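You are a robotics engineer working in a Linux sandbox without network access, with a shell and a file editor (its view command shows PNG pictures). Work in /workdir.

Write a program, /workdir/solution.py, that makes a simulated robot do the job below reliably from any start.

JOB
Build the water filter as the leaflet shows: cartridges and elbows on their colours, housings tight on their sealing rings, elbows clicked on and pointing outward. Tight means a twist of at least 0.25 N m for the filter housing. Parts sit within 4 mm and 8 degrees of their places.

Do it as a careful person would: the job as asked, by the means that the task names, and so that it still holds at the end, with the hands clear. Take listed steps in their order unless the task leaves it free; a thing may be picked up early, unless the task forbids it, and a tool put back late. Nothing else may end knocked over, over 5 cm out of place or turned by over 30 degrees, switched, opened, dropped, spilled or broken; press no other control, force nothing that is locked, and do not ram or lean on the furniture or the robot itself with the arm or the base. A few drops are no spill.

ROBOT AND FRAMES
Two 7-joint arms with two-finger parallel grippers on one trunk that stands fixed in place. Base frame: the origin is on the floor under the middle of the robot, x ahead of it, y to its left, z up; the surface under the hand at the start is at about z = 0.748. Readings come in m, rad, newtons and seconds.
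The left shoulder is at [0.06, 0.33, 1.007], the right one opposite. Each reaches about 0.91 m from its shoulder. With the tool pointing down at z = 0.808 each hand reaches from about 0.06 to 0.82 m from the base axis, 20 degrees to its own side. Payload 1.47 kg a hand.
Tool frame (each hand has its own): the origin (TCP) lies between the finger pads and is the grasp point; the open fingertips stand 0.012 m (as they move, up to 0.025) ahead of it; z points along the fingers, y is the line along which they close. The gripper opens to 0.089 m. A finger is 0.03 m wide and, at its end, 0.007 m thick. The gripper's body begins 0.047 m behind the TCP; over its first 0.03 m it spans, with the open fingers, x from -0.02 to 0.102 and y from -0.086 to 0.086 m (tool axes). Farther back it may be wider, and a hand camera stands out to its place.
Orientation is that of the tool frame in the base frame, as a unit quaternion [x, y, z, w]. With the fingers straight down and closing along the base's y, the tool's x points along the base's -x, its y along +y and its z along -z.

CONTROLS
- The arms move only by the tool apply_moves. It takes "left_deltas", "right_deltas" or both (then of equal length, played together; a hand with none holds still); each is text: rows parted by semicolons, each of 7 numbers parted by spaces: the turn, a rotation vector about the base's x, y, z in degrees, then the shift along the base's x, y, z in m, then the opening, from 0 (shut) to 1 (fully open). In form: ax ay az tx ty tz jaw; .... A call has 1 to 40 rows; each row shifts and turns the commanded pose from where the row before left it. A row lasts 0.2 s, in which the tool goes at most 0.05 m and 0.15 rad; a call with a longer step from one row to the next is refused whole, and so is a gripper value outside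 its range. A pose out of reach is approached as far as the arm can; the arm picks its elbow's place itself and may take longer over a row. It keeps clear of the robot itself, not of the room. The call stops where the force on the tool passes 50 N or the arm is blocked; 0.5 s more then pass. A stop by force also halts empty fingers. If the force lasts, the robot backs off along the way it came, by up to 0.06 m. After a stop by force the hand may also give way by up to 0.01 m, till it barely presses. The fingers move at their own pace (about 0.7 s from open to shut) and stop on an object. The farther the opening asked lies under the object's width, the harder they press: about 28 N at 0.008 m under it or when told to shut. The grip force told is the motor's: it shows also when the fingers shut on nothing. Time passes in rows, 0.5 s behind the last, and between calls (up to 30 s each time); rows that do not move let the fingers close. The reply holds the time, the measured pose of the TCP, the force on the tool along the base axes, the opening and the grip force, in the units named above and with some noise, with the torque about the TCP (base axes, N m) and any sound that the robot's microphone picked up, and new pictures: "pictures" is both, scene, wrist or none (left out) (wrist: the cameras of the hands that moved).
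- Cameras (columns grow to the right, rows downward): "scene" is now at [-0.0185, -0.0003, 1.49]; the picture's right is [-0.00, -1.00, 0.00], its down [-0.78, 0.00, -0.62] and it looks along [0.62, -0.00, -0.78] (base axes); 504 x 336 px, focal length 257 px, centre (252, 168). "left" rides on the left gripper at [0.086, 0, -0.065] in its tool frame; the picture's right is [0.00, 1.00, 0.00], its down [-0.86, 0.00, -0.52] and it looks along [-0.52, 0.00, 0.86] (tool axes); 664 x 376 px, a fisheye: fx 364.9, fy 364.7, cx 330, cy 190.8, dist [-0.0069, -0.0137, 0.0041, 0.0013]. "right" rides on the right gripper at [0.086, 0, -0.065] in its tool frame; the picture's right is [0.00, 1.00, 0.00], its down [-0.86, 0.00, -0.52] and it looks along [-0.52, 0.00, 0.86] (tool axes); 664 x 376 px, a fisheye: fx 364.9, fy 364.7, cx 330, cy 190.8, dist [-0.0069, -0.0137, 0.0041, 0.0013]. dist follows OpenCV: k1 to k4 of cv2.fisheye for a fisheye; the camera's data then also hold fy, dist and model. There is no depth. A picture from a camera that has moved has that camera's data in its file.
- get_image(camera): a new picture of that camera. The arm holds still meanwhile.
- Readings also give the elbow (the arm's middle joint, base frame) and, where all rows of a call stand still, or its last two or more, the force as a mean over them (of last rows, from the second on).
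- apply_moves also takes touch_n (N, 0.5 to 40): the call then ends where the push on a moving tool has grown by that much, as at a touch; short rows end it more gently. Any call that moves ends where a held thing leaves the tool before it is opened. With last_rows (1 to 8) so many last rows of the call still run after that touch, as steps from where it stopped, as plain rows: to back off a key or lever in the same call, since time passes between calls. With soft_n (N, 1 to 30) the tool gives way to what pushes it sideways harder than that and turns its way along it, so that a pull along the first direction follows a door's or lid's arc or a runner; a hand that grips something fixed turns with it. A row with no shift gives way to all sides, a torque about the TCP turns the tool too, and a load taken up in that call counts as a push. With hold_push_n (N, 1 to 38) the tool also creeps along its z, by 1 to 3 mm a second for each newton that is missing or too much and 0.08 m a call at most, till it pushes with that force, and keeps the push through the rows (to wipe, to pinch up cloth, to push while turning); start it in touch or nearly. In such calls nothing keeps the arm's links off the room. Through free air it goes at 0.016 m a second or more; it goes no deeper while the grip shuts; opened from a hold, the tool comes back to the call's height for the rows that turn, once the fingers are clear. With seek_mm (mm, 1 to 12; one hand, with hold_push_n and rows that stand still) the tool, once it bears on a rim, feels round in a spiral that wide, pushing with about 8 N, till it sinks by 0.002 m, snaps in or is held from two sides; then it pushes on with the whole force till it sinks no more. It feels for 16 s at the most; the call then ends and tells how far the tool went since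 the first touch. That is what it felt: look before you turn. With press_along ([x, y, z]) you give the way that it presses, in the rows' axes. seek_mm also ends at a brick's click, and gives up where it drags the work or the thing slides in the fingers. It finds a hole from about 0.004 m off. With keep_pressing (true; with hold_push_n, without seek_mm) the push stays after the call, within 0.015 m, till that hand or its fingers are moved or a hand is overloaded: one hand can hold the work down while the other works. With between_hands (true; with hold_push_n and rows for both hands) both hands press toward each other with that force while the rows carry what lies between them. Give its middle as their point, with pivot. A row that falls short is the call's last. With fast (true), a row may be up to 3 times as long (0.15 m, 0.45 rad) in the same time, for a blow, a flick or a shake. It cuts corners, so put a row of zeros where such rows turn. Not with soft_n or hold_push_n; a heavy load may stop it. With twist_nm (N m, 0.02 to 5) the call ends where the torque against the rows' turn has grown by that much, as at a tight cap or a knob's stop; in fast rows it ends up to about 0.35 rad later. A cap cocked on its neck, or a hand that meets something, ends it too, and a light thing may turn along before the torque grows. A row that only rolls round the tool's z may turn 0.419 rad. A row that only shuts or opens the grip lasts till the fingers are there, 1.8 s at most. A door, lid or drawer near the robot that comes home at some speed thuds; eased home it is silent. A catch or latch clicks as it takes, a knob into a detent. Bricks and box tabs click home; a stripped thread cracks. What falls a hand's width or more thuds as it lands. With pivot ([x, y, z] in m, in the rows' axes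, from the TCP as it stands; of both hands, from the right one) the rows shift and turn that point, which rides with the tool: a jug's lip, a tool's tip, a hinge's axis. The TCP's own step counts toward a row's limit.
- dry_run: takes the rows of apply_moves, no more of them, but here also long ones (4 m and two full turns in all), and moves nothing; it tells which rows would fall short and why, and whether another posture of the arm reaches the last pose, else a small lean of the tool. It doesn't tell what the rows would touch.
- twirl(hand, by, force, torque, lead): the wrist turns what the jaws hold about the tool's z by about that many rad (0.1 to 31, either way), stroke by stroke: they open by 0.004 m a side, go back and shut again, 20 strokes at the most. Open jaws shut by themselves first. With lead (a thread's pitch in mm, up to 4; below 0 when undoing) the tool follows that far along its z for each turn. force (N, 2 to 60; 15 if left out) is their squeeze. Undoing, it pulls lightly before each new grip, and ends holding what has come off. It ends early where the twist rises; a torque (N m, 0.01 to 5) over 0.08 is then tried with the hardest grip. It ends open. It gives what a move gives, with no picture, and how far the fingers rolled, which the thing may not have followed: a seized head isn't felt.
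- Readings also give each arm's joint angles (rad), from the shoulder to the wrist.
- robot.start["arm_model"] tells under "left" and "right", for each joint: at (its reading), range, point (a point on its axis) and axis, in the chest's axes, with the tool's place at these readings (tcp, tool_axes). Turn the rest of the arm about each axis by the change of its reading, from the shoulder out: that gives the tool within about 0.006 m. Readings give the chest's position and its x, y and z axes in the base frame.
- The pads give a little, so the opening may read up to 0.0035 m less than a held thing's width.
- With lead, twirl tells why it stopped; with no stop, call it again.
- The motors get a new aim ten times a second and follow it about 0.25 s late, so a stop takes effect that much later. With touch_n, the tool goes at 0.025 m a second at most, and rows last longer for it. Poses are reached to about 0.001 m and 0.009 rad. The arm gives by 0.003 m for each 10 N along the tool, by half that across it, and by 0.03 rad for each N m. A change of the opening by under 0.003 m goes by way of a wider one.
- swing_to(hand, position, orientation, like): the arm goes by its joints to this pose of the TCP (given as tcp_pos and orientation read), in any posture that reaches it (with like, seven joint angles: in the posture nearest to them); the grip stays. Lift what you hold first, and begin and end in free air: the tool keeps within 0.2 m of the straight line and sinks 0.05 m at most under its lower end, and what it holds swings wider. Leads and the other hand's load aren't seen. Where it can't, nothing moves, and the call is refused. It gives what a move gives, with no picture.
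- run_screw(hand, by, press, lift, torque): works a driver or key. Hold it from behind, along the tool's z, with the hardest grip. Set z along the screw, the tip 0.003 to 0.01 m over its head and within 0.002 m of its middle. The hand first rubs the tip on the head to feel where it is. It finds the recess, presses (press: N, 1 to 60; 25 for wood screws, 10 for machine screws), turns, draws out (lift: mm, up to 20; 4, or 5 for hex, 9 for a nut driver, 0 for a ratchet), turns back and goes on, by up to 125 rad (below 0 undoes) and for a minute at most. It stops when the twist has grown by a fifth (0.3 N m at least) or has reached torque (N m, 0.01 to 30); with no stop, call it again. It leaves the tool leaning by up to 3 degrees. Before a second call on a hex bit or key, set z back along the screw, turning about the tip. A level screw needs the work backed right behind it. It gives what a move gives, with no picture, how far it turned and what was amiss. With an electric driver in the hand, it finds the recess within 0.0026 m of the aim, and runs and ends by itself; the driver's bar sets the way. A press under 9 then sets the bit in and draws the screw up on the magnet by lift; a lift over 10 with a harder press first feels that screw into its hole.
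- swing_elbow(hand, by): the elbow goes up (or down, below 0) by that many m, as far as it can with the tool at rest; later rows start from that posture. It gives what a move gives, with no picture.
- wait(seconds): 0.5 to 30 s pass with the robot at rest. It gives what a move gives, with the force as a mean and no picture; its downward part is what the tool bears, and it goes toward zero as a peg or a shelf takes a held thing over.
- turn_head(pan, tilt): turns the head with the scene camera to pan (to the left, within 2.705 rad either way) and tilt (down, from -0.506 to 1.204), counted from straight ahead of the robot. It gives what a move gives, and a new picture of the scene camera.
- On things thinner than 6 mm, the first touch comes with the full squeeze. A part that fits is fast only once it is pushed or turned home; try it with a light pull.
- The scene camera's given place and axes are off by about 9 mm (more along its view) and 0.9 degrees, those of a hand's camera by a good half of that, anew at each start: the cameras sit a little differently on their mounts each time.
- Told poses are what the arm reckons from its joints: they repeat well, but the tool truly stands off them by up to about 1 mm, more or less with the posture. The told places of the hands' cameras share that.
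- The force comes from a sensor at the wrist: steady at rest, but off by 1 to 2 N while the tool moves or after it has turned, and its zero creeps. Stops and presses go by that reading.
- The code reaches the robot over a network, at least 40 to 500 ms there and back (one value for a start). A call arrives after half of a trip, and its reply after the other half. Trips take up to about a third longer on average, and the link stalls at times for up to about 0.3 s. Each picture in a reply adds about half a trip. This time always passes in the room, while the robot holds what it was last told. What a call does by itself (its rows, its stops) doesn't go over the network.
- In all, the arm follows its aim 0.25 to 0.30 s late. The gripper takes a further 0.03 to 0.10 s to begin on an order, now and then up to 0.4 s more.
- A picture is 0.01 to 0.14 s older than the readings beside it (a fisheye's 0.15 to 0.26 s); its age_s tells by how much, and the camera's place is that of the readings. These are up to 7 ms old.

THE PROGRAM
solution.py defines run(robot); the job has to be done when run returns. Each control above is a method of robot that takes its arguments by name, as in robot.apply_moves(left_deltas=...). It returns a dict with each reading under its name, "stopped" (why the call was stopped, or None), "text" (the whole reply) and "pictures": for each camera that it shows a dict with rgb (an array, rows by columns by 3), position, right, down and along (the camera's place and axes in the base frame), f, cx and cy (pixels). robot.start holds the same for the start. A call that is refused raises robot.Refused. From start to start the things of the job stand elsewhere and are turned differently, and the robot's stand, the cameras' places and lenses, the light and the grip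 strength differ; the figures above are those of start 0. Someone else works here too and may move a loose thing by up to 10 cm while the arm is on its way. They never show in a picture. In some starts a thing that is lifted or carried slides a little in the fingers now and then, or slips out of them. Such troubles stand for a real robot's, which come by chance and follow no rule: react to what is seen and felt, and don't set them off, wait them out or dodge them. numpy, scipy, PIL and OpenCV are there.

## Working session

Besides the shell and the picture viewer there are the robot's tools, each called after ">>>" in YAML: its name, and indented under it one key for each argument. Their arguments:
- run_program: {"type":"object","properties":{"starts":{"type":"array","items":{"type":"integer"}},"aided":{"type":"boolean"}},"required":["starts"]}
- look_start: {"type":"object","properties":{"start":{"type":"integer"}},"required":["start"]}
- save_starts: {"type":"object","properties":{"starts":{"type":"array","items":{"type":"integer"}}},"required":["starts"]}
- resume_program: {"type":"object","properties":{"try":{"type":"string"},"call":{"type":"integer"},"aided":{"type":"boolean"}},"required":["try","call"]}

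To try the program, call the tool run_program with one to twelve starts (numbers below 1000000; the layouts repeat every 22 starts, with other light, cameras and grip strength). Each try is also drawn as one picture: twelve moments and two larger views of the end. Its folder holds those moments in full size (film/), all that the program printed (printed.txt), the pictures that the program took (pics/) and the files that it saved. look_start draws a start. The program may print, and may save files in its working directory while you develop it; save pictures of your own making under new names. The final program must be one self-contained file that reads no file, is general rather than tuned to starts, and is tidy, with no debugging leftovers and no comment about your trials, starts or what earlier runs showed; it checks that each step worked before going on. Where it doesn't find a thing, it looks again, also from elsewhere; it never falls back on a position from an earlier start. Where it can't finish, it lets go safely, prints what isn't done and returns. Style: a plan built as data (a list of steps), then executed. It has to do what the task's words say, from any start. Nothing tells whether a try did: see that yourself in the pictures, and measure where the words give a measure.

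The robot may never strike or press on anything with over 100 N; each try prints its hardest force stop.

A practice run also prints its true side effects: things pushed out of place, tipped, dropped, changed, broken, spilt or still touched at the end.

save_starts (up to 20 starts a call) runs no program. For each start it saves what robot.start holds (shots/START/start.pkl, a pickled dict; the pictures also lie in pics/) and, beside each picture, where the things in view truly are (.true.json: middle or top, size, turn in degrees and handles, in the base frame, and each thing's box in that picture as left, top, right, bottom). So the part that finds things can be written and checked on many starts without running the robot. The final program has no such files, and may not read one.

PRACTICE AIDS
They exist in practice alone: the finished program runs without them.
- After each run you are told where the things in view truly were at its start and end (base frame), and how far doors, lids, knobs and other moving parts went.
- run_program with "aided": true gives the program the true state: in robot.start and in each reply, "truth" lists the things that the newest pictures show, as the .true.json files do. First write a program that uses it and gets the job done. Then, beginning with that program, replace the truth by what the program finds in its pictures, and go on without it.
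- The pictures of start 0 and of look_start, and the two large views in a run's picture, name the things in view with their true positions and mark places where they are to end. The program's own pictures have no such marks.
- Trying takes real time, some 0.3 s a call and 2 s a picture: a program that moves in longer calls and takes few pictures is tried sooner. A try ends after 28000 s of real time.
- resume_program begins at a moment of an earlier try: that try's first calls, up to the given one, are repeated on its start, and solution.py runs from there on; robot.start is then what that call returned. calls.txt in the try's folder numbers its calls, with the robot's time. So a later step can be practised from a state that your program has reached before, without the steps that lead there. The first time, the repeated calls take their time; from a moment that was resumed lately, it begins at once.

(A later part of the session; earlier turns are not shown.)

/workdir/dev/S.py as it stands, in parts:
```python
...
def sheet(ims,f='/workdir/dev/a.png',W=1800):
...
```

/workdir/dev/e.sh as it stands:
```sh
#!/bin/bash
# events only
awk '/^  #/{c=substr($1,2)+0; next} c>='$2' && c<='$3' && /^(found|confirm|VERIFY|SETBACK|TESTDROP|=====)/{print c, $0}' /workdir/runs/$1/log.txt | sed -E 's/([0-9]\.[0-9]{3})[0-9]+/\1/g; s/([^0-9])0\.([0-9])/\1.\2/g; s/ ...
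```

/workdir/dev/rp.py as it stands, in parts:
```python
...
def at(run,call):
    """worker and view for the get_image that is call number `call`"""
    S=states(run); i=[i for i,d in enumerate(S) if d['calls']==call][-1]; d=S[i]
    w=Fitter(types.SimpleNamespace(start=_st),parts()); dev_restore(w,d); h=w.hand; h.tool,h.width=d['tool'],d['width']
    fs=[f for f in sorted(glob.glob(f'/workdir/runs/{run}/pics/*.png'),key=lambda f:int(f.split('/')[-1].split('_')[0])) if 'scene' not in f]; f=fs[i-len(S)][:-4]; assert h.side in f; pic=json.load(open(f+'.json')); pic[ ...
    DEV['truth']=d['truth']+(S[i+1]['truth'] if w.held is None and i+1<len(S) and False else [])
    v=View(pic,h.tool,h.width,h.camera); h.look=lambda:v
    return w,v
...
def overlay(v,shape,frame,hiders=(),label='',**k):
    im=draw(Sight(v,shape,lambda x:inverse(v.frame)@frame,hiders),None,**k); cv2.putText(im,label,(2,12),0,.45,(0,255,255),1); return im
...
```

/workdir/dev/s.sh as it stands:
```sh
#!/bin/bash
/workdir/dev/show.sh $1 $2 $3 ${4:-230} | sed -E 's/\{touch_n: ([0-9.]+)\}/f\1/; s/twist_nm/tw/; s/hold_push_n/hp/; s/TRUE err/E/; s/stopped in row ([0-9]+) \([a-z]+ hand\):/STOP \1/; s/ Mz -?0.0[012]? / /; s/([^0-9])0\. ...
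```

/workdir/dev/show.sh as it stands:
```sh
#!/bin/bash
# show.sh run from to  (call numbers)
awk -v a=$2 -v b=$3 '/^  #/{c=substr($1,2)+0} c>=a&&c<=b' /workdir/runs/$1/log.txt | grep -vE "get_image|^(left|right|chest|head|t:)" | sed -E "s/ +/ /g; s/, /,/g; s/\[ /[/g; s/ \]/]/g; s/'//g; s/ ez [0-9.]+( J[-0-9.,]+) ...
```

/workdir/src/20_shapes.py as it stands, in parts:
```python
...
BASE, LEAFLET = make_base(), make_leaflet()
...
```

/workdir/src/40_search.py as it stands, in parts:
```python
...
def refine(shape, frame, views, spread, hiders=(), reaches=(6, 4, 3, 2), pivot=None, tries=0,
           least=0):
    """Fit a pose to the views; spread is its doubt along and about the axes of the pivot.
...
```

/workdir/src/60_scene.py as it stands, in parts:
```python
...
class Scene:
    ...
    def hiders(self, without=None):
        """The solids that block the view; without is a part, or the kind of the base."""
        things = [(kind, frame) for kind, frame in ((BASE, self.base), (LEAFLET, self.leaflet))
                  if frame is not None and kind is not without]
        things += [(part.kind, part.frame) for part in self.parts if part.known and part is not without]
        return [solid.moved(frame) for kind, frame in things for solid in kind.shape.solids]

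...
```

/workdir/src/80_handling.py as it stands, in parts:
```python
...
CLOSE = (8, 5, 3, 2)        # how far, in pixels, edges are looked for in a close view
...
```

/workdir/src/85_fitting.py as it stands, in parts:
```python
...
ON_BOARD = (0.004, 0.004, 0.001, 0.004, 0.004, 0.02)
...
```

```bash
cd /workdir; cat src/60_scene.py src/80_handling.py
```

```text
# ---------------------------------------------------------------------------
# What is known of the workplace
# ---------------------------------------------------------------------------

TABLE_HEIGHT = 0.748
BASE_TOP = TABLE_HEIGHT + BOARD_HEIGHT + BASE_HEIGHT
WORKPLACE = ((0.2, 1.05), (-0.7, 0.75))


@dataclass(eq=False)
class Part:
    name: str
    kind: Kind
    colour: str
    shade: float = 0.0          # log(brightness / white), to tell grey parts apart
    frame: np.ndarray = None    # where it was last seen
    known: bool = False         # whether it is still there
    seat: np.ndarray = None     # its pose on the base, once it is there

    @property
    def middle(self):
        return carry(self.frame, Z * self.kind.height / 2)


class Scene:
    def __init__(self, parts):
        self.parts = parts
        self.base = self.board = self.leaflet = self.table = None
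        self.base_known = False
        self.misses = []        # poses at which a close look did not show what was expected

    def move_base(self, frame):
        self.base, self.base_known = levelled(frame, BASE_TOP), True
        for part in self.parts:
            if part.seat is not None:
                part.frame = self.base @ part.seat

    def hiders(self, without=None):
        """The solids that block the view; without is a part, or the kind of the base."""
        things = [(kind, frame) for kind, frame in ((BASE, self.base), (LEAFLET, self.leaflet))
                  if frame is not None and kind is not without]
        things += [(part.kind, part.frame) for part in self.parts if part.known and part is not without]
        return [solid.moved(frame) for kind, frame in things for solid in kind.shape.solids]

    def ground(self):
        return [box((0.15, 2), (-2, 2), (0, TABLE_HEIGHT)), BOARD.solids[0].moved(self.board)]

    def obstacles(self, without=None):
        solids = self.hiders(without)
        solids += [rail.moved(self.board) for rail in BOARD.solids[1:] if self.board is not None]
        return solids + [tube(part.kind.radius, 0, part.kind.height).moved(part.frame)
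                         for part in self.parts
                         if part.known and part.kind is HOUSING and part is not without]

    def floor(self, xs, ys):
        """A grid of the points on which things can rest, with z = 0 beyond the table."""
        points = grid(xs, ys)
        for solid in (self.table, BOARD.solids[0].moved(self.board),
                      BASE.shape.solids[0].moved(self.base)):
            level = solid.frame[2, 3]
            points[solid.distance(points * (1, 1, 0) + Z * level) < 0, 2] = level + solid.half[2]
        return points

    def free_spots(self, part, count=3):
        """Level places with room round them, in front of the robot where both hands reach."""
        floor = self.floor((0.28, 0.62), (-0.34, 0.34))
        heights = floor[..., 2]
        level = ndimage.maximum_filter(heights, 31, mode="constant", cval=9) == heights
        points = floor[level & (ndimage.minimum_filter(heights, 31) == heights) & (heights > 0)]
        room = distance_to(self.obstacles(part), points + 0.01 * Z)
        merit = np.minimum(room, 0.14) - 0.2 * length(points[:, :2] - (0.4, 0))
        spots = []
        for index in np.argsort(-merit):
            if room[index] > 0.065 and all(length(points[index] - spot) > 0.1 for spot in spots):
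                spots.append(points[index])
        return spots[:count]

    def resting_poses(self, part):
        """The poses in which a part can be set down: on a free spot, or a ring on its rack."""
        spots = self.free_spots(part)
        if part.kind is RING:
            return [shift(spot) for spot in spots] + [
                shift(slot) for slot in carry(self.board, RACK)
                if distance_to(self.hiders(part), slot) > 0.04]
        return [shift(spot) @ turn(Z * angle) @ rest for spot in spots for rest, angles in part.kind.rests
                for angle in (turns(60) if len(angles) > 1 else angles)]

    def times_missed(self, kind, frame):
        return sum(kind.mismatch(frame, miss) < 0.006 for miss in self.misses)

    def find_base(self, views):
        floor = grid(*WORKPLACE) + Z * (TABLE_HEIGHT + BOARD_HEIGHT)
        rated = best_first(found for colour in ("blue", "bluish")
                           for found in search(BASE, colour, views, floor, count=5))
        log("base", np.array([r[0] for r in rated]))  # DEV
        if not rated or rated[0][0] < BASE.seen:
            raise Setback("the filter base was not seen")
        self.move_base(rated[0][1])

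    def find_fixtures(self, views):
        floor = grid(*WORKPLACE) + Z * TABLE_HEIGHT
        table, board = patch("wood", views, floor), patch("green", views, floor + Z * BOARD_HEIGHT)
        leaflets = search(LEAFLET, "paper", views, floor, self.hiders(LEAFLET), 3)
        if table is None or board is None or not leaflets or leaflets[0][0] < LEAFLET.seen:
            raise Setback("the table, the board or the leaflet was not seen")
        self.table, self.leaflet = slab(table, 0.04), leaflets[0][1]
        frame = slab(board, 0).frame
        _, self.board = refine(BOARD, frame @ turn(Z * np.pi * (frame[0, 1] < 0)), views,
                               (0.01, 0.01, 1e-5, 1e-5, 1e-5, 0.05), reaches=(12, 8, 4, 2))

    def review(self, views):
        """Give up the place of each loose part that the views should show there but do not."""
        for part in self.parts:
            if part.known and part.seat is None:
                hiders, core = self.hiders(part), carry(part.frame, part.kind.core)
                showing = [view for view in nearest_views(views, part.middle, hiders)
                           if view.shows(core, hiders).all() and length(view.eye - part.middle) < 0.48]
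                if showing:
                    colour = IN_POOR_LIGHT.get(part.colour, part.colour)
                    score, _ = rate(part.kind, colour, part.frame, showing, hiders)
                    log("review", part.name, score)  # DEV
                    part.known = score > 0.7 * part.kind.seen

    def find_parts(self, views, region=WORKPLACE):
        """Look in the views for every part whose place is not known, the large ones first.

        A second pass allows for poor light, and for parts that lean on something or lie on the base."""
        for lenient in (False, True):
            lost = sorted((part for part in self.parts if not part.known),
                          key=lambda part: (-part.kind.height, part.colour))
            for _, alike in itertools.groupby(lost, lambda part: (part.kind, part.colour)):
                self.find_alike(list(alike), views, self.floor(*region), lenient)

    def search_base(self, kind, colour, views):
        """A small part can lie anywhere on the base; a large one stays only upright on a neck."""
        spots = TOP_SPOTS
        if kind in (CARTRIDGE, HOUSING):
            kind = replace(kind, rests=[(shift(Z * 0.008), [0])])
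            spots = [neck[:3, 3] for neck in NECKS.values()]
        return search(kind, colour, views, carry(self.base, spots), self.hiders(), 4, propped=True)

    def find_alike(self, parts, views, floor, lenient):
        kind, colour, hiders = parts[0].kind, parts[0].colour, self.hiders()
        if lenient:
            colour = IN_POOR_LIGHT.get(colour, colour)
        found = search(kind, colour, views, floor, hiders, 4 + 2 * len(parts), lenient)
        found += self.search_base(kind, colour, views) if lenient else []
        found = [(score - 0.08 * max(0, self.times_missed(kind, frame) - 1), frame)
                 for score, frame in found]
        frames, taken = [], list(hiders)
        for score, frame in best_first(found):
            free = np.median(distance_to(taken, carry(frame, kind.core))) > 0.001
            if score > kind.seen and free and len(frames) < len(parts):
                frames.append(frame)
                taken.append(tube(kind.radius + 0.005, -0.02, kind.height + 0.02).moved(frame))
                log("found", colour, kind.name, score, frame[:3, 3], frame[:3, 2], lenient, truth_error(parts[0], frame))  # DEV
        shades = [shade_of(views, carry(frame, kind.core), hiders) for frame in frames]
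        misfit = np.subtract.outer([part.shade for part in parts], shades) ** 2
        for which, where in zip(*linear_sum_assignment(misfit)):
            parts[which].frame, parts[which].known = frames[where], True


MOUNT_SPREAD = (0.004, 0.004, 0.007, 0.007, 0.007, 0.007)


def fit_fingers(camera, views):
    """Learn a camera's mount from the fingers, which alone stay sharp in the mean of its views."""
    mean = copy.copy(views[0])
    mean.image = np.mean([view.image for view in views], axis=0)
    fingers = Sight(mean, finger_outline(mean.width), lambda x: inverse(CAMERA @ nudge(x[:6])),
                    masked=False)
    starts = itertools.product((-0.006, 0, 0.006), (-0.006, 0, 0.006), (-0.009, 0, 0.009))
    mount, _ = max((align([fingers], MOUNT_SPREAD, (20, 14, 8, 4, 2), (*start, 0, 0, 0))
                    for start in starts), key=lambda fit: fit[1])
    camera.mount = nudge(mount)
    for view in views:
        view.set_camera(camera)
    return fingers, mount


def calibrate(camera, views, base):
    """Refine a camera's mount and learn its white on the base, whose pose is returned."""
    fingers, mount = fit_fingers(camera, views)
    sights = [Sight(view, BASE.shape,
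                    lambda x, view=view: inverse(view.told @ nudge(x[:6])) @ base @ nudge(x[6:]))
              for view in views]
    x, score = align([fingers, *sights], MOUNT_SPREAD + (0.01, 0.01, 0.0005, 1e-4, 1e-4, 0.05),
                     (12, 8, 6, 4, 3, 2), np.r_[mount, np.zeros(6)])
    log("calibrate", mount * 1000, x * 1000, score)  # DEV
    base, camera.mount = base @ nudge(x[6:]), nudge(x[:6])
    spots = carry(base, WHITE_SPOTS)
    whites = np.vstack([sample(view.image, view.project(spots))[view.shows(spots)] for view in views])
    if score < 0.6 or len(whites) == 0:
        raise Setback("the filter base did not fit the pictures")
    camera.white = np.median(whites, axis=0)
    for view in views:
        view.set_camera(camera)
    return base


# ---------------------------------------------------------------------------
# Looking round, taking parts, carrying them and setting them down
# ---------------------------------------------------------------------------

TRAVEL_HEIGHT = 0.875       # whatever travels stays above the tallest loose part
LOOKING_DOWN = turn(-Y * 31 * DEG) @ DOWN
SURVEYS = [{"left": [(0.48, 0.36), (0.72, 0.36), (0.72, 0.12), (0.48, 0.12)],
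            "right": [(0.48, -0.32), (0.72, -0.32), (0.72, -0.08), (0.48, -0.08)]},
           {"left": [(0.38, 0.48), (0.6, 0.5), (0.8, 0.46), (0.79, 0.22), (0.6, 0.2), (0.38, 0.16)],
            "right": [(0.38, -0.44), (0.6, -0.46), (0.8, -0.42), (0.79, -0.14), (0.6, -0.04),
                      (0.38, -0.14)]}]
CLOSE = (8, 5, 3, 2)        # how far, in pixels, edges are looked for in a close view
MADE_OUT, CONFIRMED, BEYOND_DOUBT = 0.4, 0.52, 0.66     # ratings of a fit in a close view
RING_PINCHES = (0.058, 0.063, 0.0575)   # light, and twice: a hard or one-sided pinch tips a ring
# Doubts about a pose: along three axes, then about them.
SURVEYED = (0.003, 0.003, 0.001, 0.015, 0.015, 0.15)
IN_HAND = {ELBOW: (0.002, 0.0007, 0.002, 0.02, 0.06, 0.1),
           RING: (0.002, 0.0007, 0.003, 0.15, 0.15, 0.001),
           CARTRIDGE: (0.002, 0.001, 0.002, 0.01, 0.04, 0.001),
           HOUSING: (0.002, 0.001, 0.002, 0.01, 0.04, 0.001)}


def viewpoint(point, axes, distance):
    """The tool pose with those axes whose camera looks at the point from that distance."""
    return shift(point) @ axes @ shift(-carry(CAMERA, Z * distance))


class Handler:
    """Works with one hand at a time; the other waits at its parking place."""

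    def __init__(self, robot, parts):
        self.hands = [Hand(robot, side) for side in ("left", "right")]
        self.scene = Scene(parts)
        self.hand = self.hands[1]
        self.held = None                        # the part in the hand
        self.in_hand = self.as_gripped = None   # its pose in the tool's frame, now and at first
        self.surveys = itertools.cycle(SURVEYS)
        self.random = np.random.default_rng(0)

    def use(self, hand):
        if hand is not self.hand:
            self.travel(self.hand.parking)
            self.hand = hand

    def spheres(self):
        spheres = hand_spheres(max(self.hand.opening, self.hand.width))
        if self.held is None:
            return spheres
        kind = self.held.kind
        rims = np.vstack([circle(kind.radius, z, gap=1) for z in np.linspace(0, kind.height, 4)])
        return np.vstack([spheres, np.c_[carry(self.in_hand, rims[:, :3]), np.zeros(len(rims))]])

    def lowest(self, tool):
        spheres = self.spheres()
        return np.min(carry(tool, spheres[:, :3])[:, 2] - spheres[:, 3])

    def cross(self, goal):
        """Go up, across at the lowest height that is clear, and down to the goal."""
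        hand, spheres, solids = self.hand, self.spheres(), self.scene.obstacles(self.held)
        for level in np.arange(TRAVEL_HEIGHT, 1.06, 0.02):
            stations = [hand.within_reach(shift(Z * max(0, level - self.lowest(tool))) @ tool)
                        for tool in (hand.tool, goal)]
            across = np.array(stations + hand.path(stations, 0.5))
            if hand.clearance(across, spheres, solids).min() > 0.012:
                return hand.go(*stations, goal)
        raise Setback("no clear way was found for the hand")

    def unknot(self):
        with contextlib.suppress(FellShort):
            self.cross(self.hand.open_air)
        if self.hand.tool[2, 3] > self.hand.open_air[2, 3] - 0.05:
            self.hand.unknot()

    def travel(self, goal):
        """Cross to the goal; an arm that falls short of it tries again from an easy posture."""
        with contextlib.suppress(FellShort):
            return self.cross(goal)
        self.unknot()
        try:
            return self.cross(goal)
        except FellShort:
            self.hand.shunned.append(goal)
            raise

    def look_from(self, tool):
        if self.held is None:
            self.hand.opening = FULL_OPENING
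        with contextlib.suppress(FellShort):
            self.travel(self.hand.within_reach(tool))
        return self.hand.look()

    def look_down(self, places, height=0.42):
        return [self.look_from(viewpoint((x, y, TABLE_HEIGHT), LOOKING_DOWN, height))
                for x, y in places]

    def varied(self, places):
        return np.array(places) + self.random.uniform(-0.025, 0.025, 2)

    def look_round(self, point):
        return self.look_down(self.varied(point[:2] + [(-0.06, -0.07), (-0.06, 0.07)]), 0.34)

    def get_to_know(self):
        """Look over the table with both hands, learn their cameras and find everything."""
        scene, views, survey = self.scene, [], next(self.surveys)
        for hand in self.hands:
            hand.unwind()
        for hand in self.hands:
            self.use(hand)
            own = self.look_down(survey[hand.side])
            if not views:
                fit_fingers(hand.camera, own)
                scene.find_base(own)
            slanted = (turn(-Z * 20 * DEG * hand.sign) @ turn(-Y * 15 * DEG)
                       @ turn(-Z * 110 * DEG * hand.sign) @ DOWN)
            own.append(self.look_from(viewpoint(scene.base[:3, 3] + Y * 0.05 * hand.sign, slanted, 0.27)))
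            scene.move_base(calibrate(hand.camera, own, scene.base))
            views += own
        scene.find_fixtures(views)
        scene.find_parts(views)
        self.search_table()

    def search_table(self):
        """Look all over the table for the parts whose place is not known."""
        scene, views = self.scene, []
        for survey in reversed(SURVEYS):
            for hand in sorted(self.hands, key=lambda hand: hand is not self.hand):
                if all(part.known for part in scene.parts):
                    return
                self.use(hand)
                views += self.look_down(self.varied(survey[hand.side]))
                scene.review(views)
                scene.find_parts(views)

    def find_lost(self):
        """Look for each part that has left its place: nearby first, then all over the table."""
        scene = self.scene
        for part in scene.parts:
            if part.known or part.frame is None:
                continue
            x, y = part.middle[:2]
            self.use(self.hands[int(y < 0)] if abs(y) > 0.1 else self.hand)
            views = self.look_round(part.middle)
            scene.review(views)
            scene.find_parts(views, ((x - 0.17, x + 0.17), (y - 0.2, y + 0.2)))
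            if not part.known:
                part.frame = None
                self.search_table()

    def fit_closely(self, part, frame, view, spread, tries=32):
        """The rating and pose of a part near a frame in a close view."""
        return rate(part.kind, part.colour if part.kind is RING else None, frame, [view],
                    self.scene.hiders(part), spread, reaches=CLOSE, tries=tries)

    def confirm(self, part, view):
        """Refine a part's pose in a close view; returns whether the view shows it there."""
        score, frame = self.fit_closely(part, part.frame, view, SURVEYED)
        log("confirm", part.name, score, 1000 * (frame[:3, 3] - part.frame[:3, 3]), turn_between(part.frame, frame) / DEG, truth_error(part, frame))  # DEV
        shown = score > (MADE_OUT if self.scene.times_missed(part.kind, frame) else CONFIRMED)
        if shown:
            part.frame = frame
        return shown

    def missed(self, part, tool, how):
        """Note that a part was not as expected for a grasp; returns the setback."""
        part.known = part.seat is not None
        self.scene.misses.append(part.frame)
        self.hand.shunned.append(tool)
        return Setback(f"the {part.name} {how}")

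    def take(self, part, leg):
        self.use(leg.hand)
        hand, grasp = self.hand, leg.grasp
        if hand.knotted:
            self.unknot()
        part.frame, hand.opening = leg.start @ inverse(grasp.tool), grasp.width + SLACK
        self.travel(backed(leg.start, HOVER))
        if not self.confirm(part, hand.look()):
            raise self.missed(part, leg.start, "was not seen where it was expected")
        goal = part.frame @ grasp.tool
        if length((goal - leg.start)[:3, 3]) > 0.007 or apart(goal, leg.start) > 0.018:
            raise Setback(f"the {part.name} stood otherwise than thought")
        self.reach_round(part, shift(Z * 0.005 * (grasp in SKIMMING)) @ goal)
        if grasp in SKIMMING:
            self.skim(shift(-Z * 0.008) @ goal, grasp.width)
        for opening in RING_PINCHES if part.kind is RING else [0]:
            hand.grip(opening)
        if not hand.gripping or abs(hand.width - grasp.width) > 0.004:
            self.open_and_back_off(grasp.width)
            raise self.missed(part, goal, "did not have its width between the fingers")
        self.held = part
        self.in_hand = self.as_gripped = inverse(hand.tool) @ part.frame

    def reach_round(self, part, goal):
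        self.hand.feel(goal, 5, 0.005)
        if apart(self.hand.tool, goal) > 0.003:
            self.back_off()
            raise self.missed(part, goal, "did not let the fingers get round it")

    def skim(self, deepest, width):
        """Feel for the floor, and rise so that the fingertips just miss it as they shut."""
        hand = self.hand
        hand.opening = width + 0.7 * SLACK
        if hand.feel(deepest, 1.5, 0.001):
            log("floor", hand.tool[2, 3] - fingertip(hand.width))  # DEV
            hand.play([shift(Z * (fingertip(width) - fingertip(hand.width) + 0.0002)) @ hand.aim] * 3)

    def inspect(self):
        """Measure how the part sits in the hand; returns the view."""
        hand, part = self.hand, self.held
        if not hand.gripping:
            raise Setback(f"the {part.name} is no longer between the fingers")
        view = hand.look()
        frame, closing = hand.tool @ self.as_gripped, hand.tool[:3, 1]
        front = unit(np.cross(closing, frame[:3, 2]))
        pads = pose(np.c_[front, closing, np.cross(front, closing)], carry(hand.tool, 0.013 * Z))
        for slide, least in ((1, MADE_OUT), (3, CONFIRMED)):
            score, fitted = refine(part.kind.shape, frame, [view], slide * np.array(IN_HAND[part.kind]),
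                                   reaches=CLOSE, pivot=pads, tries=120 * slide)
            change = inverse(hand.tool) @ fitted @ inverse(self.as_gripped)  # DEV
            log("inspect", part.name, score, 1000 * change[:3, 3], turn_between(pose(), change) / DEG, truth_error(part, fitted))  # DEV
            if score > least:
                part.frame, self.in_hand = fitted, inverse(hand.tool) @ fitted
                return view
        raise Setback(f"the {part.name} was not made out between the fingers")

    def tool_for(self, goal):
        """The tool pose that brings the held part to the goal; a round one keeps its spin."""
        frame, kind = self.hand.tool @ self.in_hand, self.held.kind
        if kind is CARTRIDGE and frame[:3, 2] @ goal[:3, 2] < 0:
            goal = goal @ upside_down(kind.height)
        if kind.round:
            tip = unit(np.cross(frame[:3, 2], goal[:3, 2])) * angle_between(frame[:3, 2], goal[:3, 2])
            goal = pose((turn(tip) @ frame)[:3, :3], goal[:3, 3])
        tool, solids = goal @ inverse(self.in_hand), self.scene.obstacles(self.held) + self.scene.ground()
        if self.hand.clearance(tool[None], hand_spheres(self.hand.width), solids)[0] < -0.003:
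            raise Setback(f"the {self.held.name} sits too far askew in the fingers")
        return tool

    def back_off(self):
        self.hand.go(self.hand.within_reach(backed(self.hand.tool, HOVER)), pace=0.5)

    def open_and_back_off(self, width):
        self.hand.grip(width + SLACK)
        self.back_off()

    def let_go(self):
        part, width = self.held, self.hand.width
        part.frame, self.held = self.hand.tool @ self.in_hand, None
        if abs(part.frame[2, 2]) < 0.5:     # what can roll first comes to rest between the fingers
            self.hand.grip(width + 0.4 * SLACK, rows=7)
        self.open_and_back_off(width)

    def set_down(self, goal, looking=True):
        hand, part, tool = self.hand, self.held, goal @ inverse(self.in_hand)
        self.travel(backed(tool, 0.025))
        if looking:
            self.inspect()
            tool = shift(-Z * 0.008) @ self.tool_for(shift(Z * 0.008) @ goal)
            hand.go(shift(Z * 0.008) @ tool, within=0.006)
        hand.feel(shift(-Z * 0.02) @ tool, 2.5, 0.0015)
        part.known = looking and apart(hand.tool, tool) < 0.006
        self.let_go()
        part.frame = shift(Z * (goal - part.frame)[2, 3]) @ part.frame
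        self.find_lost()

    def put_aside(self):
        """Set the held part down on a free spot: so that it rests there, or else as it is held."""
        hand, part = self.hand, self.held
        grasp = Grasp(inverse(self.in_hand), hand.width, False, 0)
        stops = stopovers([hand], [grasp], self.scene, part)
        if not stops:
            raise Setback(f"no place was found to set the {part.name} down")
        stop = min(stops, key=lambda stop: stop.costs[0, 0])
        tool = stop.tools[0, 0]
        if np.isinf(stop.costs[0, 0]):
            tool = shift(self.scene.free_spots(part)[0] - Z * self.lowest(DOWN)) @ DOWN
        self.set_down(tool @ self.in_hand, looking=False)

    def fetch(self, part, goals, rise):
        """Bring the part to rise above one of the goals, held so that it can be fitted."""
        for _ in range(6):
            if not part.known:
                raise Setback(f"the {part.name} was lost from sight")
            leg = first_leg(self.hands, self.scene, part, goals, rise)
            if leg is None:
                self.make_room(part, goals, rise)
                continue
            self.take(part, leg)
            if leg.last:
                return self.travel(backed(leg.end, rise))
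            self.set_down(leg.end @ inverse(leg.grasp.tool))
        raise Setback(f"no way was found to bring the {part.name} to the base")

    def make_room(self, part, goals, rise):
        """Move a loose part that is in this one's way; with none, have this one looked at again."""
        cleared = copy.copy(self.scene)
        loose = [other for other in cleared.parts if other.known and other.seat is None and other is not part]
        for other in sorted(loose, key=lambda other: length(other.middle - part.middle)):
            cleared.parts = [kept for kept in cleared.parts if kept is not other]
            leg = (first_leg(self.hands, cleared, part, goals, rise)
                   and first_leg(self.hands, self.scene, other, [], 0))
            if leg:
                self.take(other, leg)
                return self.set_down(leg.end @ inverse(leg.grasp.tool))
        part.known = False
        raise Setback(f"the {part.name} cannot be gripped where it is")

    def empty_hand(self):
        hand, part = self.hand, self.held
        if part is not None and part.seat is not None:
            self.let_go()
        elif part is not None and not hand.gripping:
            part.frame, part.known, self.held = hand.tool @ self.in_hand, False, None
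            self.back_off()
        elif part is not None:
            self.put_aside()

    def recover(self):
        """After a setback, find the base again if need be, and get the hand empty."""
        if not self.scene.base_known and (self.held is None or self.held.seat is None):
            self.scene.find_base(self.look_round(self.scene.base[:3, 3]))
        self.empty_hand()

    def withdraw(self):
        self.empty_hand()
        self.travel(self.hand.parking)
```

```bash
cd /workdir; dev/s.sh 034_start49 28 72 200 | cut -c1-200 | grep -v "^  #" | head -60; echo; dev/e.sh 034_start48 170 200 200
```

```text
 #28 r n2 p [.4358,-.0855,.7818] F [-.2,-.1,.2] w .02 25.9 T[.43,-.078,.764] 0/-49
 #29 r n21 p [.6522,.1593,.8609] F [-.5,.3,-.4] Mz -.03 w .02 25.9 T[.652,.169,.844] 1/-90
inspect red elbow .535 [.774 .148 -.401] [.034 .759 .465] E [.4 .2 .8] at [.652,.169,.844] tilt 1/.7 yaw -90.0
sight base .816 [.2 2.8 -1.] [-.131 .014 -.066] E [.2 3.1 -1.] [.672,.017,.79] -89.0
line up [-.1 2.4 -12.5]
 #31 r n5 p [.6516,.1612,.8482] F [.2,.2,.5] w .02 25.6 T[.652,.171,.831] 1/-89
inspect red elbow .594 [.424 .172 -.072] [-.215 .453 -.515] E [-0. -.3 .4] at [.652,.171,.831] tilt 1/.9 yaw -89.0
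sight base .833 [-.132 .603 -1.136] [-.160 .023 .024] E [.1 3.7 -1.1] [.672,.017,.79] -89.0
line up [.3 1.3 .5]
 #33 r n5 p [.652,.1623,.8484] F [-.1,.0,-.4] w .02 26.3 T[.652,.172,.831] 1/-90
 #34 r n16 f3 p [.6522,.1625,.8467] F [.0,.2,.6] w .02 26.2 TOUCH 3 T[.652,.172,.83] 1/-90
lowered red elbow .019
 #35 r n3 {hp: 5,seek_mm: 4} p [.6523,.1584,.8387] F [1.2,.4,1.5] Mz .03 w .02 26 STOP 3 it sank and bears again,or is held from two sides {the right tool went s
sought red elbow .011
 #36 r n10 {hp: 15} p [.6521,.1584,.8328] F [-7.1,-6.1,14.9] Mz .05 w .02 26.1 {heard: snap} T[.652,.168,.816] 1/-89
 #37 r n13 f2.5 p [.652,.1584,.8329] F [.2,.4,.8] w .02 26.2 TOUCH 2 T[.652,.168,.816] 1/-89
 #38 r n12 f2.5 p [.652,.1584,.8329] F [-.3,-.6,-.4] w .02 25.8 TOUCH 5 T[.652,.168,.816] 1/-89
pulled .000
 #39 r n2 p [.652,.1584,.8329] F [-.2,-.5,-.1] w .02 25.6 T[.652,.168,.816] 1/-89
inspect red elbow .544 [.683 .185 -.287] [-.213 -.148 -.826] E [.3 0. .5] at [.652,.168,.816] tilt 1/.5 yaw -89.0
sight base .818 [.187 -.084 -.966] [-.132 .015 .038] E [.3 3.6 -1.] [.672,.017,.79] -89.0
 #41 r n2 p [.652,.1584,.8329] F [.1,-.2,.2] w .03 0 T[.652,.168,.816] 1/-89
 #42 r n7 p [.6527,.1587,.878] F [.0,-.5,.3] w .03 .1 T[.652,.168,.816] 1/-89
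sight base .724 [-.748 -.474 -.159] [-.022 -.033 -.015] E [-.5 3.1 -.2] [.672,.017,.79] -89.0
VERIFY red elbow .493 .664 [-2.9 -.5 17.4] [2.8 6.4 -.5] E [.8 2.4 15.7] at [.652,.168,.816] tilt 1/7.0 yaw -89.0
SETBACK the red elbow was not seen home on its place
 #44 r n23 p [.2993,-.4198,1.0492] F [.1,-.3,-.7] w .03 .1 T[.652,.168,.816] 1/-89
 #45 l n21 p [.6567,.1691,.8953] F [-.8,-2.4,3.4] w .0295 .1 T[.652,.168,.816] 1/-89
confirm red elbow .394 [-0. 5.5 -.6] [.153 -.395 -.478] E [.7 7.9 15.3] at [.652,.168,.816] tilt 1/6.7 yaw -89.0
SETBACK the red elbow was not seen where it was expected
 #47 l n13 p [.6567,.1659,.8958] F [-.5,-2.6,2.8] Mz -.04 w .0295 .1 T[.652,.168,.816] 1/-89
confirm red elbow .394 [.1 3.1 -.6] [-.654 -1.021 -1.064] E [.8 5.6 15.3] at [.652,.168,.816] tilt 1/7.3 yaw -89.0
SETBACK the red elbow was not seen where it was expected
 #49 l n15 p [.6566,.1722,.8946] F [-1.2,-2.1,3.7] Mz .05 w .0295 0 T[.652,.168,.816] 1/-89
confirm red elbow .330 [-.5 1.5 .4] [.2 .5 -2.2] E [.6 3.8 16.3] at [.652,.168,.816] tilt 1/7.0 yaw -89.0
SETBACK the red elbow was not seen where it was expected
 #51 l n17 p [.6562,.164,.894] F [-.1,-2.7,2.2] w .0295 0 T[.652,.168,.816] 1/-89
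confirm red elbow .492 [.026 .998 -.402] [-.471 -.175 .183] E [.8 3.5 15.5] at [.652,.168,.816] tilt 1/7.4 yaw -89.0
 #53 l n12 f5 p [.6542,.1647,.8497] F [.0,.1,-.1] w .0295 0 T[.652,.168,.816] 1/-89
 #54 l n2 p [.6536,.1653,.8497] F [-2.3,.9,.7] w .02 26.1 T[.652,.168,.816] 2/-89
 #55 l n10 {hp: 15} p [.6538,.1651,.8496] F [-8.5,2.7,15.6] w .02 26.2 T[.653,.168,.816] 2/-89
 #56 l n10 {hp: 20} p [.654,.165,.8495] F [-10.4,3.2,20.2] w .02 25.7 T[.653,.168,.816] 2/-89
 #57 l n10 {hp: 26} p [.6542,.1644,.8483] F [-13.8,4.3,25.0] Mz -.03 w .02 25.6 T[.653,.168,.816] 3/-89
 #58 l n13 f2.5 p [.6543,.1644,.8485] F [-.8,.3,.3] Mz .03 w .02 25.6 TOUCH 2 T[.653,.168,.816] 3/-89
 #59 l n12 f2.5 p [.6542,.1644,.8485] F [-1.0,.1,.0] w .02 26.3 TOUCH 5 T[.653,.168,.816] 3/-89
pulled .000
 #60 l n2 p [.6542,.1644,.8485] F [-.7,.1,.0] w .02 25.7 T[.653,.168,.816] 3/-89
inspect red elbow .490 [3.6 -.1 2.] [-1.7 -5.8 .8] E [.7 4.9 13.3] at [.653,.168,.816] tilt 3/12.7 yaw -89.0
sight base .722 [1.3 2.7 -1.2] [-.149 .04 .136] E [.8 5.8 -1.2] [.672,.017,.79] -89.0
 #62 l n2 p [.6543,.1644,.8486] F [.0,.0,-.1] w .0295 .1 T[.653,.168,.816] 2/-89
 #63 l n7 p [.6563,.1647,.8936] F [.1,.2,-.3] w .0295 .1 T[.653,.168,.816] 2/-89
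sight base .633 [.123 -.904 -1.017] [-.126 .053 .102] E [.9 4.9 -1.] [.672,.017,.79] -89.0
VERIFY red elbow .456 .642 [-4. -1.1 2.3] [-.9 -1.9 .5] E [.1 .7 .1] at [.653,.168,.816] tilt 2/2.0 yaw -89.0
SETBACK the red elbow was not seen home on its place
 #65 l n18 p [.6516,.1698,.8797] F [-1.3,1.0,1.3] Mz .07 w .0295 .1 T[.653,.168,.816] 2/-89
confirm red elbow .720 [-1. 1.8 -.6] [-.102 .804 -.563] E [-.6 2.5 .8] at [.653,.168,.816] tilt 2/1.9 yaw -89.0
 #67 l n12 f5 p [.6516,.1714,.8344] F [.1,.0,.2] w .0295 0 T[.653,.168,.816] 2/-89
 #68 l n2 p [.6517,.1714,.8344] F [.2,-.2,.2] w .02 25.8 T[.652,.168,.816] 1/-90
 #69 l n10 {hp: 15} p [.6518,.1715,.8341] F [-7.5,2.2,15.2] Mz -.06 w .02 25.8 T[.652,.168,.815] 0/-90
 #70 l n10 {hp: 20} p [.6519,.1715,.834] F [-10.0,2.9,20.1] Mz -.07 w .02 26.1 T[.653,.168,.815] 0/-90

171 confirm blue c .901 E [-.1 -.1 1.6] at [.664,.305,.8] tilt 0/.2
182 VERIFY blue c .768 0 [1. 3.3 2.1] E [.3 -.7 2.3] at [.73,.007,.836] tilt 0/2.1
182 SB c was not seen home on its place
185 confirm blue c .791 E [1.9 1.4 2.6] at [.73,.007,.836] tilt 0/2.9
196 VERIFY blue c .845 0 [.1 .3 1.3] E [.1 .1 2.5] at [.73,.007,.836] tilt 0/.3
196 ===== screw on the housing at the black neck
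198 confirm housing .66 E [.3 .8 .7] at [.734,-.156,.809] tilt 0/.5
```

```bash
cd /workdir; cat dev/rp.py; cat src/30_vision.py
```

```text
from S import *
import json,common,types,build,sys,glob,time
np.set_printoptions(suppress=True,linewidth=200,precision=1)
cv2.setNumThreads(1)
parts=list_parts
_st=common.load(0); _c={}
def states(run):
    if run not in _c: _c[run]=build.states(run)
    return _c[run]
def at(run,call):
    """worker and view for the get_image that is call number `call`"""
    S=states(run); i=[i for i,d in enumerate(S) if d['calls']==call][-1]; d=S[i]
    w=Fitter(types.SimpleNamespace(start=_st),parts()); dev_restore(w,d); h=w.hand; h.tool,h.width=d['tool'],d['width']
    fs=[f for f in sorted(glob.glob(f'/workdir/runs/{run}/pics/*.png'),key=lambda f:int(f.split('/')[-1].split('_')[0])) if 'scene' not in f]; f=fs[i-len(S)][:-4]; assert h.side in f; pic=json.load(open(f+'.json')); pic['rgb']=cv2.imread(f+'.png')[...,::-1]
    DEV['truth']=d['truth']+(S[i+1]['truth'] if w.held is None and i+1<len(S) and False else [])
    v=View(pic,h.tool,h.width,h.camera); h.look=lambda:v
    return w,v
def events(run,*words):
    L=open(f'/workdir/runs/{run}/log.txt').read().splitlines(); c=None; out=[]
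    for l in L:
        if l.endswith('get_image'): c=int(l.split()[0][1:])
        elif all(x in l for x in words) and not l.startswith('  #'): out.append((run,c,l))
    return out
def overlay(v,shape,frame,hiders=(),label='',**k):
    im=draw(Sight(v,shape,lambda x:inverse(v.frame)@frame,hiders),None,**k); cv2.putText(im,label,(2,12),0,.45,(0,255,255),1); return im
def runs(n): return sorted(p.split('/')[-1] for p in glob.glob(f'/workdir/runs/{n:03d}_*'))
def survey(run):
    S_=states(run)[:10]; views=[at(run,d['calls'])[1] for d in S_]; sc=Scene(list_parts())
    for k in 0,1:
        own=views[5*k:5*k+5]; cam=Camera()
        if k==0: fit_fingers(cam,own[:4]); sc.find_base(own[:4])
        sc.move_base(calibrate(cam,own,sc.base))
    sc.find_fixtures(views); return sc,views
def traits(v,P): r,g,b=np.log(sample(v.image,v.project(P))/v.white+.02).T; return np.array([r-b,g-(r+b)/2,(r+g+b)/3]).round(2).tolist()


# ---------------------------------------------------------------------------
# Pictures, and fitting the outline of a shape to them
# ---------------------------------------------------------------------------

# Bounds on log(red / blue), on log(green / the other two) and on log(brightness / white).
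COLOURS = {"paper": ((-0.1, 0.3), (-0.06, 0.085), (-1.25, 9)),
           "pale": ((-0.33, 0.22), (-0.06, 0.06), (-1.4, 9)),
           "grey": ((-0.25, 0.22), (-0.12, 0.065), (-9, 9)),
           "black": ((-0.3, 0.46), (-0.12, 0.12), (-9, -1.7)),
           "shaded": ((0.06, 0.32), (0, 0.105), (-9, -0.3)),
           "blue": ((-9, -0.5), (-9, 9), (-9, 9)),
           "bluish": ((-9, -0.3), (-9, 9), (-9, 9)),
           "red": ((0.45, 9), (-9, -0.18), (-9, 9)),
           "green": ((-0.35, 0.1), (0.06, 9), (-1.4, 9)),
           "wood": ((0.25, 0.9), (-0.08, 0.15), (-9, 9))}
IN_POOR_LIGHT = {"grey": "grey or black or shaded", "pale": "pale or shaded", "blue": "bluish"}
COLOUR_BLUR = (0.12, 0.04, 0.5)
SLANTS = 8
CAMERA = pose([[-0.00061, -0.85592, -0.5171], [1, -0.0005, -0.00036], [0, -0.5171, 0.85592]],
              (0.08658, -0.00018, -0.06483))    # in the tool's frame, before its mount is learnt


@dataclass
class Camera:
    """What is learnt about a hand's camera: how it sits on its mount and how it shows white."""
    mount: np.ndarray = field(default_factory=pose)
    white: np.ndarray = field(default_factory=lambda: np.full(3, 170.0))


class View:
    """A picture of a hand's fisheye camera."""

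    def __init__(self, picture, tool, width, camera):
        left, _, right = np.linalg.svd(
            np.column_stack([picture["right"], picture["down"], picture["along"]]))
        self.told = pose(left @ right, tool[:3, 3]) @ shift(-inverse(CAMERA)[:3, 3])
        self.focal = np.array([picture["f"], picture["fy"]])
        self.centre = np.array([picture["cx"], picture["cy"]])
        self.lens = np.r_[picture["dist"][::-1], 1]
        self.image = cv2.GaussianBlur(np.asarray(picture["rgb"], np.float32), (0, 0), 0.8)
        self.tool, self.width = tool, width
        self.set_camera(camera)

    def set_camera(self, camera):
        self.frame, self.white = self.told @ camera.mount, camera.white
        self.eye = self.frame[:3, 3]
        self.open = np.zeros(self.image.shape[:2], np.float32)
        self.open[4:-4, 4:-4] = 1
        for solid in finger_solids(self.width):
            corners = np.array(list(itertools.product((-1, 1), repeat=3))) * (solid.half + 0.0008)
            pixels = self.project(carry(self.tool @ solid.frame, corners))
            cv2.fillConvexPoly(self.open, cv2.convexHull(pixels.round().astype(np.int32)), 0)

    def pixels(self, points):
        """Where points, given in the camera's frame, show in the picture."""
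        across = np.maximum(np.hypot(points[..., 0], points[..., 1]), 1e-9)
        angle = np.arctan2(across, points[..., 2])
        scale = angle * np.polyval(self.lens, angle ** 2) / across
        return points[..., :2] * scale[..., None] * self.focal + self.centre

    def project(self, points):
        return self.pixels(carry(inverse(self.frame), points))

    def shows(self, points, hiders=()):
        shown = sample(self.open, self.project(points)) > 0.9
        return shown & ~hidden(points, self.eye, hiders)

    def likeness(self, colour, pixels):
        """From 0 to 1, how well the picture has that colour at the pixels."""
        if " or " in colour:
            return np.max([self.likeness(one, pixels) for one in colour.split(" or ")], axis=0)
        if colour == "dark line":
            grey = np.log(self.image.mean(2) + 4)
            dip = cv2.morphologyEx(grey, cv2.MORPH_BLACKHAT, np.ones((21, 21)))
            return np.clip(sample(dip, pixels) / 0.3 - 0.7, 0, 1)
        red, green, blue = np.moveaxis(np.log(sample(self.image, pixels) / self.white + 0.02), -1, 0)
        traits = (red - blue, green - (red + blue) / 2, (red + green + blue) / 3)
        return np.prod([np.clip(np.minimum(trait - low, high - trait) / blur + 0.5, 0, 1)
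                        for trait, (low, high), blur in zip(traits, COLOURS[colour], COLOUR_BLUR)],
                       axis=0)

    def edges_near(self):
        """For each slant of an edge, a map from 0 to 1 of whether one lies near a pixel."""
        right, down = (cv2.Sobel(self.image, -1, dx, 1 - dx, scale=1 / 8) for dx in (1, 0))
        slopes = [length(right * np.cos(angle) + down * np.sin(angle)).astype(np.float32)
                  for angle in np.arange(SLANTS) * np.pi / SLANTS]
        scale = np.sqrt(self.image.mean(2) + 20)
        maps = [np.clip((slope - slopes[k - SLANTS // 2]) / scale / 0.4 - 0.25, 0, 1) * self.open
                for k, slope in enumerate(slopes)]
        return np.array([cv2.GaussianBlur(cv2.dilate(m, np.ones((4, 4))), (0, 0), 1.5) for m in maps])


def sample(image, pixels):
    rows = pixels.astype(np.float32).reshape(-1, pixels.shape[-2], 2)
    values = cv2.remap(image, rows, None, cv2.INTER_LINEAR, borderMode=cv2.BORDER_REPLICATE)
    return values.reshape(pixels.shape[:-1] + image.shape[2:])


RAY_STEPS = np.r_[0.001, np.arange(0.002, 0.03, 0.002), np.arange(0.03, 0.15, 0.008)]


def hidden(points, eye, solids):
    """Which of the points have a solid between them and the eye."""
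    result = np.zeros(len(points), bool)
    toward = unit(eye - points)
    for solid in solids:
        offset = solid.frame[:3, 3] - points
        near = ~result & (length(np.cross(offset, toward)) < solid.size)
        if near.any():
            skip = np.maximum((offset * toward)[near].sum(1, keepdims=True) - solid.size, 0)
            steps = np.minimum(skip + RAY_STEPS, length(eye - points[near])[:, None])
            rays = points[near, None] + toward[near, None] * steps[..., None]
            result[near] = (solid.distance(rays) < -0.0004).any(1)
    return result


@dataclass
class Sight:
    """A shape as one view should show it; place(x) is its pose in the camera's frame."""
    view: View
    shape: object
    place: object
    hiders: tuple = ()
    masked: bool = True

    def outline(self, x):
        """The visible edge points in the shape's frame, with their pixels and normals."""
        frame = self.place(x)
        eye = inverse(frame)[:3, 3]
        places, directions, girths = np.hsplit(self.shape.edges, [3, 6])
        toward = eye - places
        toward -= directions * (toward * directions).sum(1, keepdims=True)
        sine = np.minimum(np.abs(girths) / (length(toward)[:, None] + 1e-9), 1)
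        points = (places + girths * np.sqrt(1 - sine ** 2) * np.cross(directions, unit(toward))
                  + np.abs(girths) * sine * unit(toward))
        pixels = self.view.pixels(carry(frame, points))
        keep = (sine[:, 0] < 0.9) & (pixels > 4).all(1)
        keep &= (pixels < np.array(self.view.open.shape[::-1]) - 5).all(1)
        if self.masked:
            keep &= sample(self.view.open, pixels) > 0.9
        keep[keep] = ~hidden(points[keep], eye, self.shape.solids)
        keep[keep] = ~hidden(carry(self.view.frame @ frame, points[keep]), self.view.eye,
                             self.hiders)
        points, pixels = points[keep], pixels[keep]
        along = unit(self.view.pixels(carry(frame, points + 1e-4 * directions[keep])) - pixels)
        self.kept = keep  # DEV
        return points, pixels, along[:, ::-1] * (1, -1)

    def match(self, x, reach):
        """Look for an edge of the picture within reach pixels of each outline point."""
        self.points, self.pixels, self.normals = self.outline(x)
        self.offsets = self.weights = np.zeros(len(self.points))
        if len(self.points) == 0:
            return
        steps = np.arange(-reach - 1.5, reach + 1.6, 0.5)
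        centres = self.pixels[:, None] + self.normals[:, None] * steps[:, None]
        aside = 1.5 * self.normals[:, None, ::-1] * (1, -1)
        left, middle, right = (sample(self.view.image, centres + k * aside) for k in (-1, 0, 1))
        profile = (left + middle + right) / 3
        across = length(profile[:, 2:] - profile[:, :-2])
        along = length(right - left)[:, 1:-1] / 3
        strength = np.maximum(across - along, 0) / np.sqrt(profile[:, 1:-1].mean(2) + 20)
        peaks = (across[:, 1:-1] >= across[:, 2:]) & (across[:, 1:-1] > across[:, :-2])
        merit = peaks * np.sqrt(strength[:, 1:-1]) * np.exp(-(steps[2:-2] / reach) ** 2)
        rows, best = np.arange(len(merit)), merit.argmax(1)
        before, top, after = (across[rows, best + k] for k in range(3))
        fraction = (before - after) / np.minimum(before - 2 * top + after, -1e-6) / 2
        self.offsets = steps[best + 2] + 0.5 * np.clip(fraction, -1, 1)
        self.weights = np.clip(strength[rows, best + 1] / 0.4 - 0.25, 0, 1) * peaks[rows, best]

    def misses(self, x):
        moved = self.view.pixels(carry(self.place(x), self.points)) - self.pixels
        return (moved * self.normals).sum(1) - self.offsets


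def align(sights, spread, reaches=(8, 5, 3, 2), start=None, least=0):
    """Find the x, expected within spread of zero, that lays the outlines on the pictures.

    Returns x and the share of the outline that has an edge of the picture under it, counted
    out of that many points at the least."""
    spread = np.array(spread, float)
    x = np.zeros(len(spread)) if start is None else np.array(start, float)

    def misses(at):
        return np.concatenate([sight.misses(at) for sight in sights])

    for reach in reaches:
        for sight in sights:
            sight.match(x, reach)
        weights = np.concatenate([sight.weights for sight in sights])
        if len(weights) < 8:
            return x, 0.0
        miss = misses(x)
        slopes = np.column_stack([(misses(x + 1e-3 * step) - miss) / 1e-3
                                  for step in np.diag(spread)])
        change = np.zeros(len(x))
        for tolerance in reach * np.array([1, 0.6, 0.4, 0.3, 0.25]):
            left = miss + slopes @ change
            trust = weights / (1 + (left / tolerance) ** 2)
            change = -np.linalg.solve((slopes.T * trust) @ slopes + np.eye(len(x)),
                                      slopes.T @ (trust * miss) + x / spread)
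        x = x + change * spread
    return x, float(weights @ np.exp(-(misses(x) / 1.3) ** 2) / max(len(weights), least))
```

```bash
cd /workdir/dev; export OMP_NUM_THREADS=1 OPENBLAS_NUM_THREADS=1; cat S.py | head -40; cat > q1.py <<'E'
from rp import *
run='034_start49'
w,v=at(run,30)
sc=w.scene
s,f=refine(BASE.shape,sc.base,[v],ON_BOARD,sc.hiders(BASE),CLOSE,tries=12)
s0,f0=refine(BASE.shape,sc.base,[v],(.0005,.0005,.001,.004,.004,.01),sc.hiders(BASE),(3,2),tries=1)
print(s,1000*(f-sc.base)[:3,3],s0,1000*(f0-sc.base)[:3,3])
ims=[overlay(v,BASE.shape,sc.base,label='before'),overlay(v,BASE.shape,f,label='fit')]
sheet(ims,cols=1)
E
python q1.py
```

```text
import glob as _g
OFFLINE=True
for _f in sorted(_g.glob('/workdir/src/[0-9]*.py')): exec(compile(open(_f).read(),_f,'exec'),globals())
def mkview(r,mount=np.eye(4),white=np.full(3,170.)):
    h=r['hand']; st=r['state']
    return View(r['pic'],pose(Rotation.from_quat(st[h+'_orientation']).as_matrix(),st[h+'_tcp_pos']),st[h+'_width'],Camera(mount,white))
def draw(sight,x,sc=3,crop=True,pad=20,gamma=0.7):
    sight.match(x,2)
    im=(255*(np.clip(sight.view.image,0,255)/255)**gamma).astype(np.uint8)[...,::-1]
    p=sight.pixels
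    lo=np.maximum(p.min(0)-pad,0).astype(int) if crop and len(p) else np.zeros(2,int); hi=(p.max(0)+pad).astype(int) if crop and len(p) else np.array([664,376])
    im=cv2.resize(im[lo[1]:hi[1],lo[0]:hi[0]],None,fx=sc,fy=sc,interpolation=cv2.INTER_CUBIC)
    for q,o,w in zip(p,sight.offsets,sight.weights):
        cv2.circle(im,tuple((((q-lo+0.5)*sc-0.5)*16).astype(int)),20,(0,255,0) if abs(o)<1 and w>0.5 else (0,0,255),-1,cv2.LINE_AA,4)
    return im
def sheet(ims,f='/workdir/dev/a.png',W=1800):
    rows=[[]];w=0
    for i in ims:
        if w+i.shape[1]>W and rows[-1]: rows.append([]);w=0
        rows[-1].append(i);w+=i.shape[1]
    W=max(sum(i.shape[1] for i in r) for r in rows)
    out=[]
    for r in rows:
        H=max(i.shape[0] for i in r); a=np.hstack([cv2.copyMakeBorder(i,0,H-i.shape[0],0,0,0) for i in r]); out.append(cv2.copyMakeBorder(a,0,0,0,W-a.shape[1],0))
    cv2.imwrite(f,np.vstack(out))
0.6585484822042242 [ 0.2  2.8 -1. ] 0.6562056207147376 [-0.1 -0.4  0. ]Traceback (most recent call last):
  File "/workdir/dev/q1.py", line 9, in <module>
    sheet(ims,cols=1)
    ~~~~~^^^^^^^^^^^^
TypeError: sheet() got an unexpected keyword argument 'cols'
```

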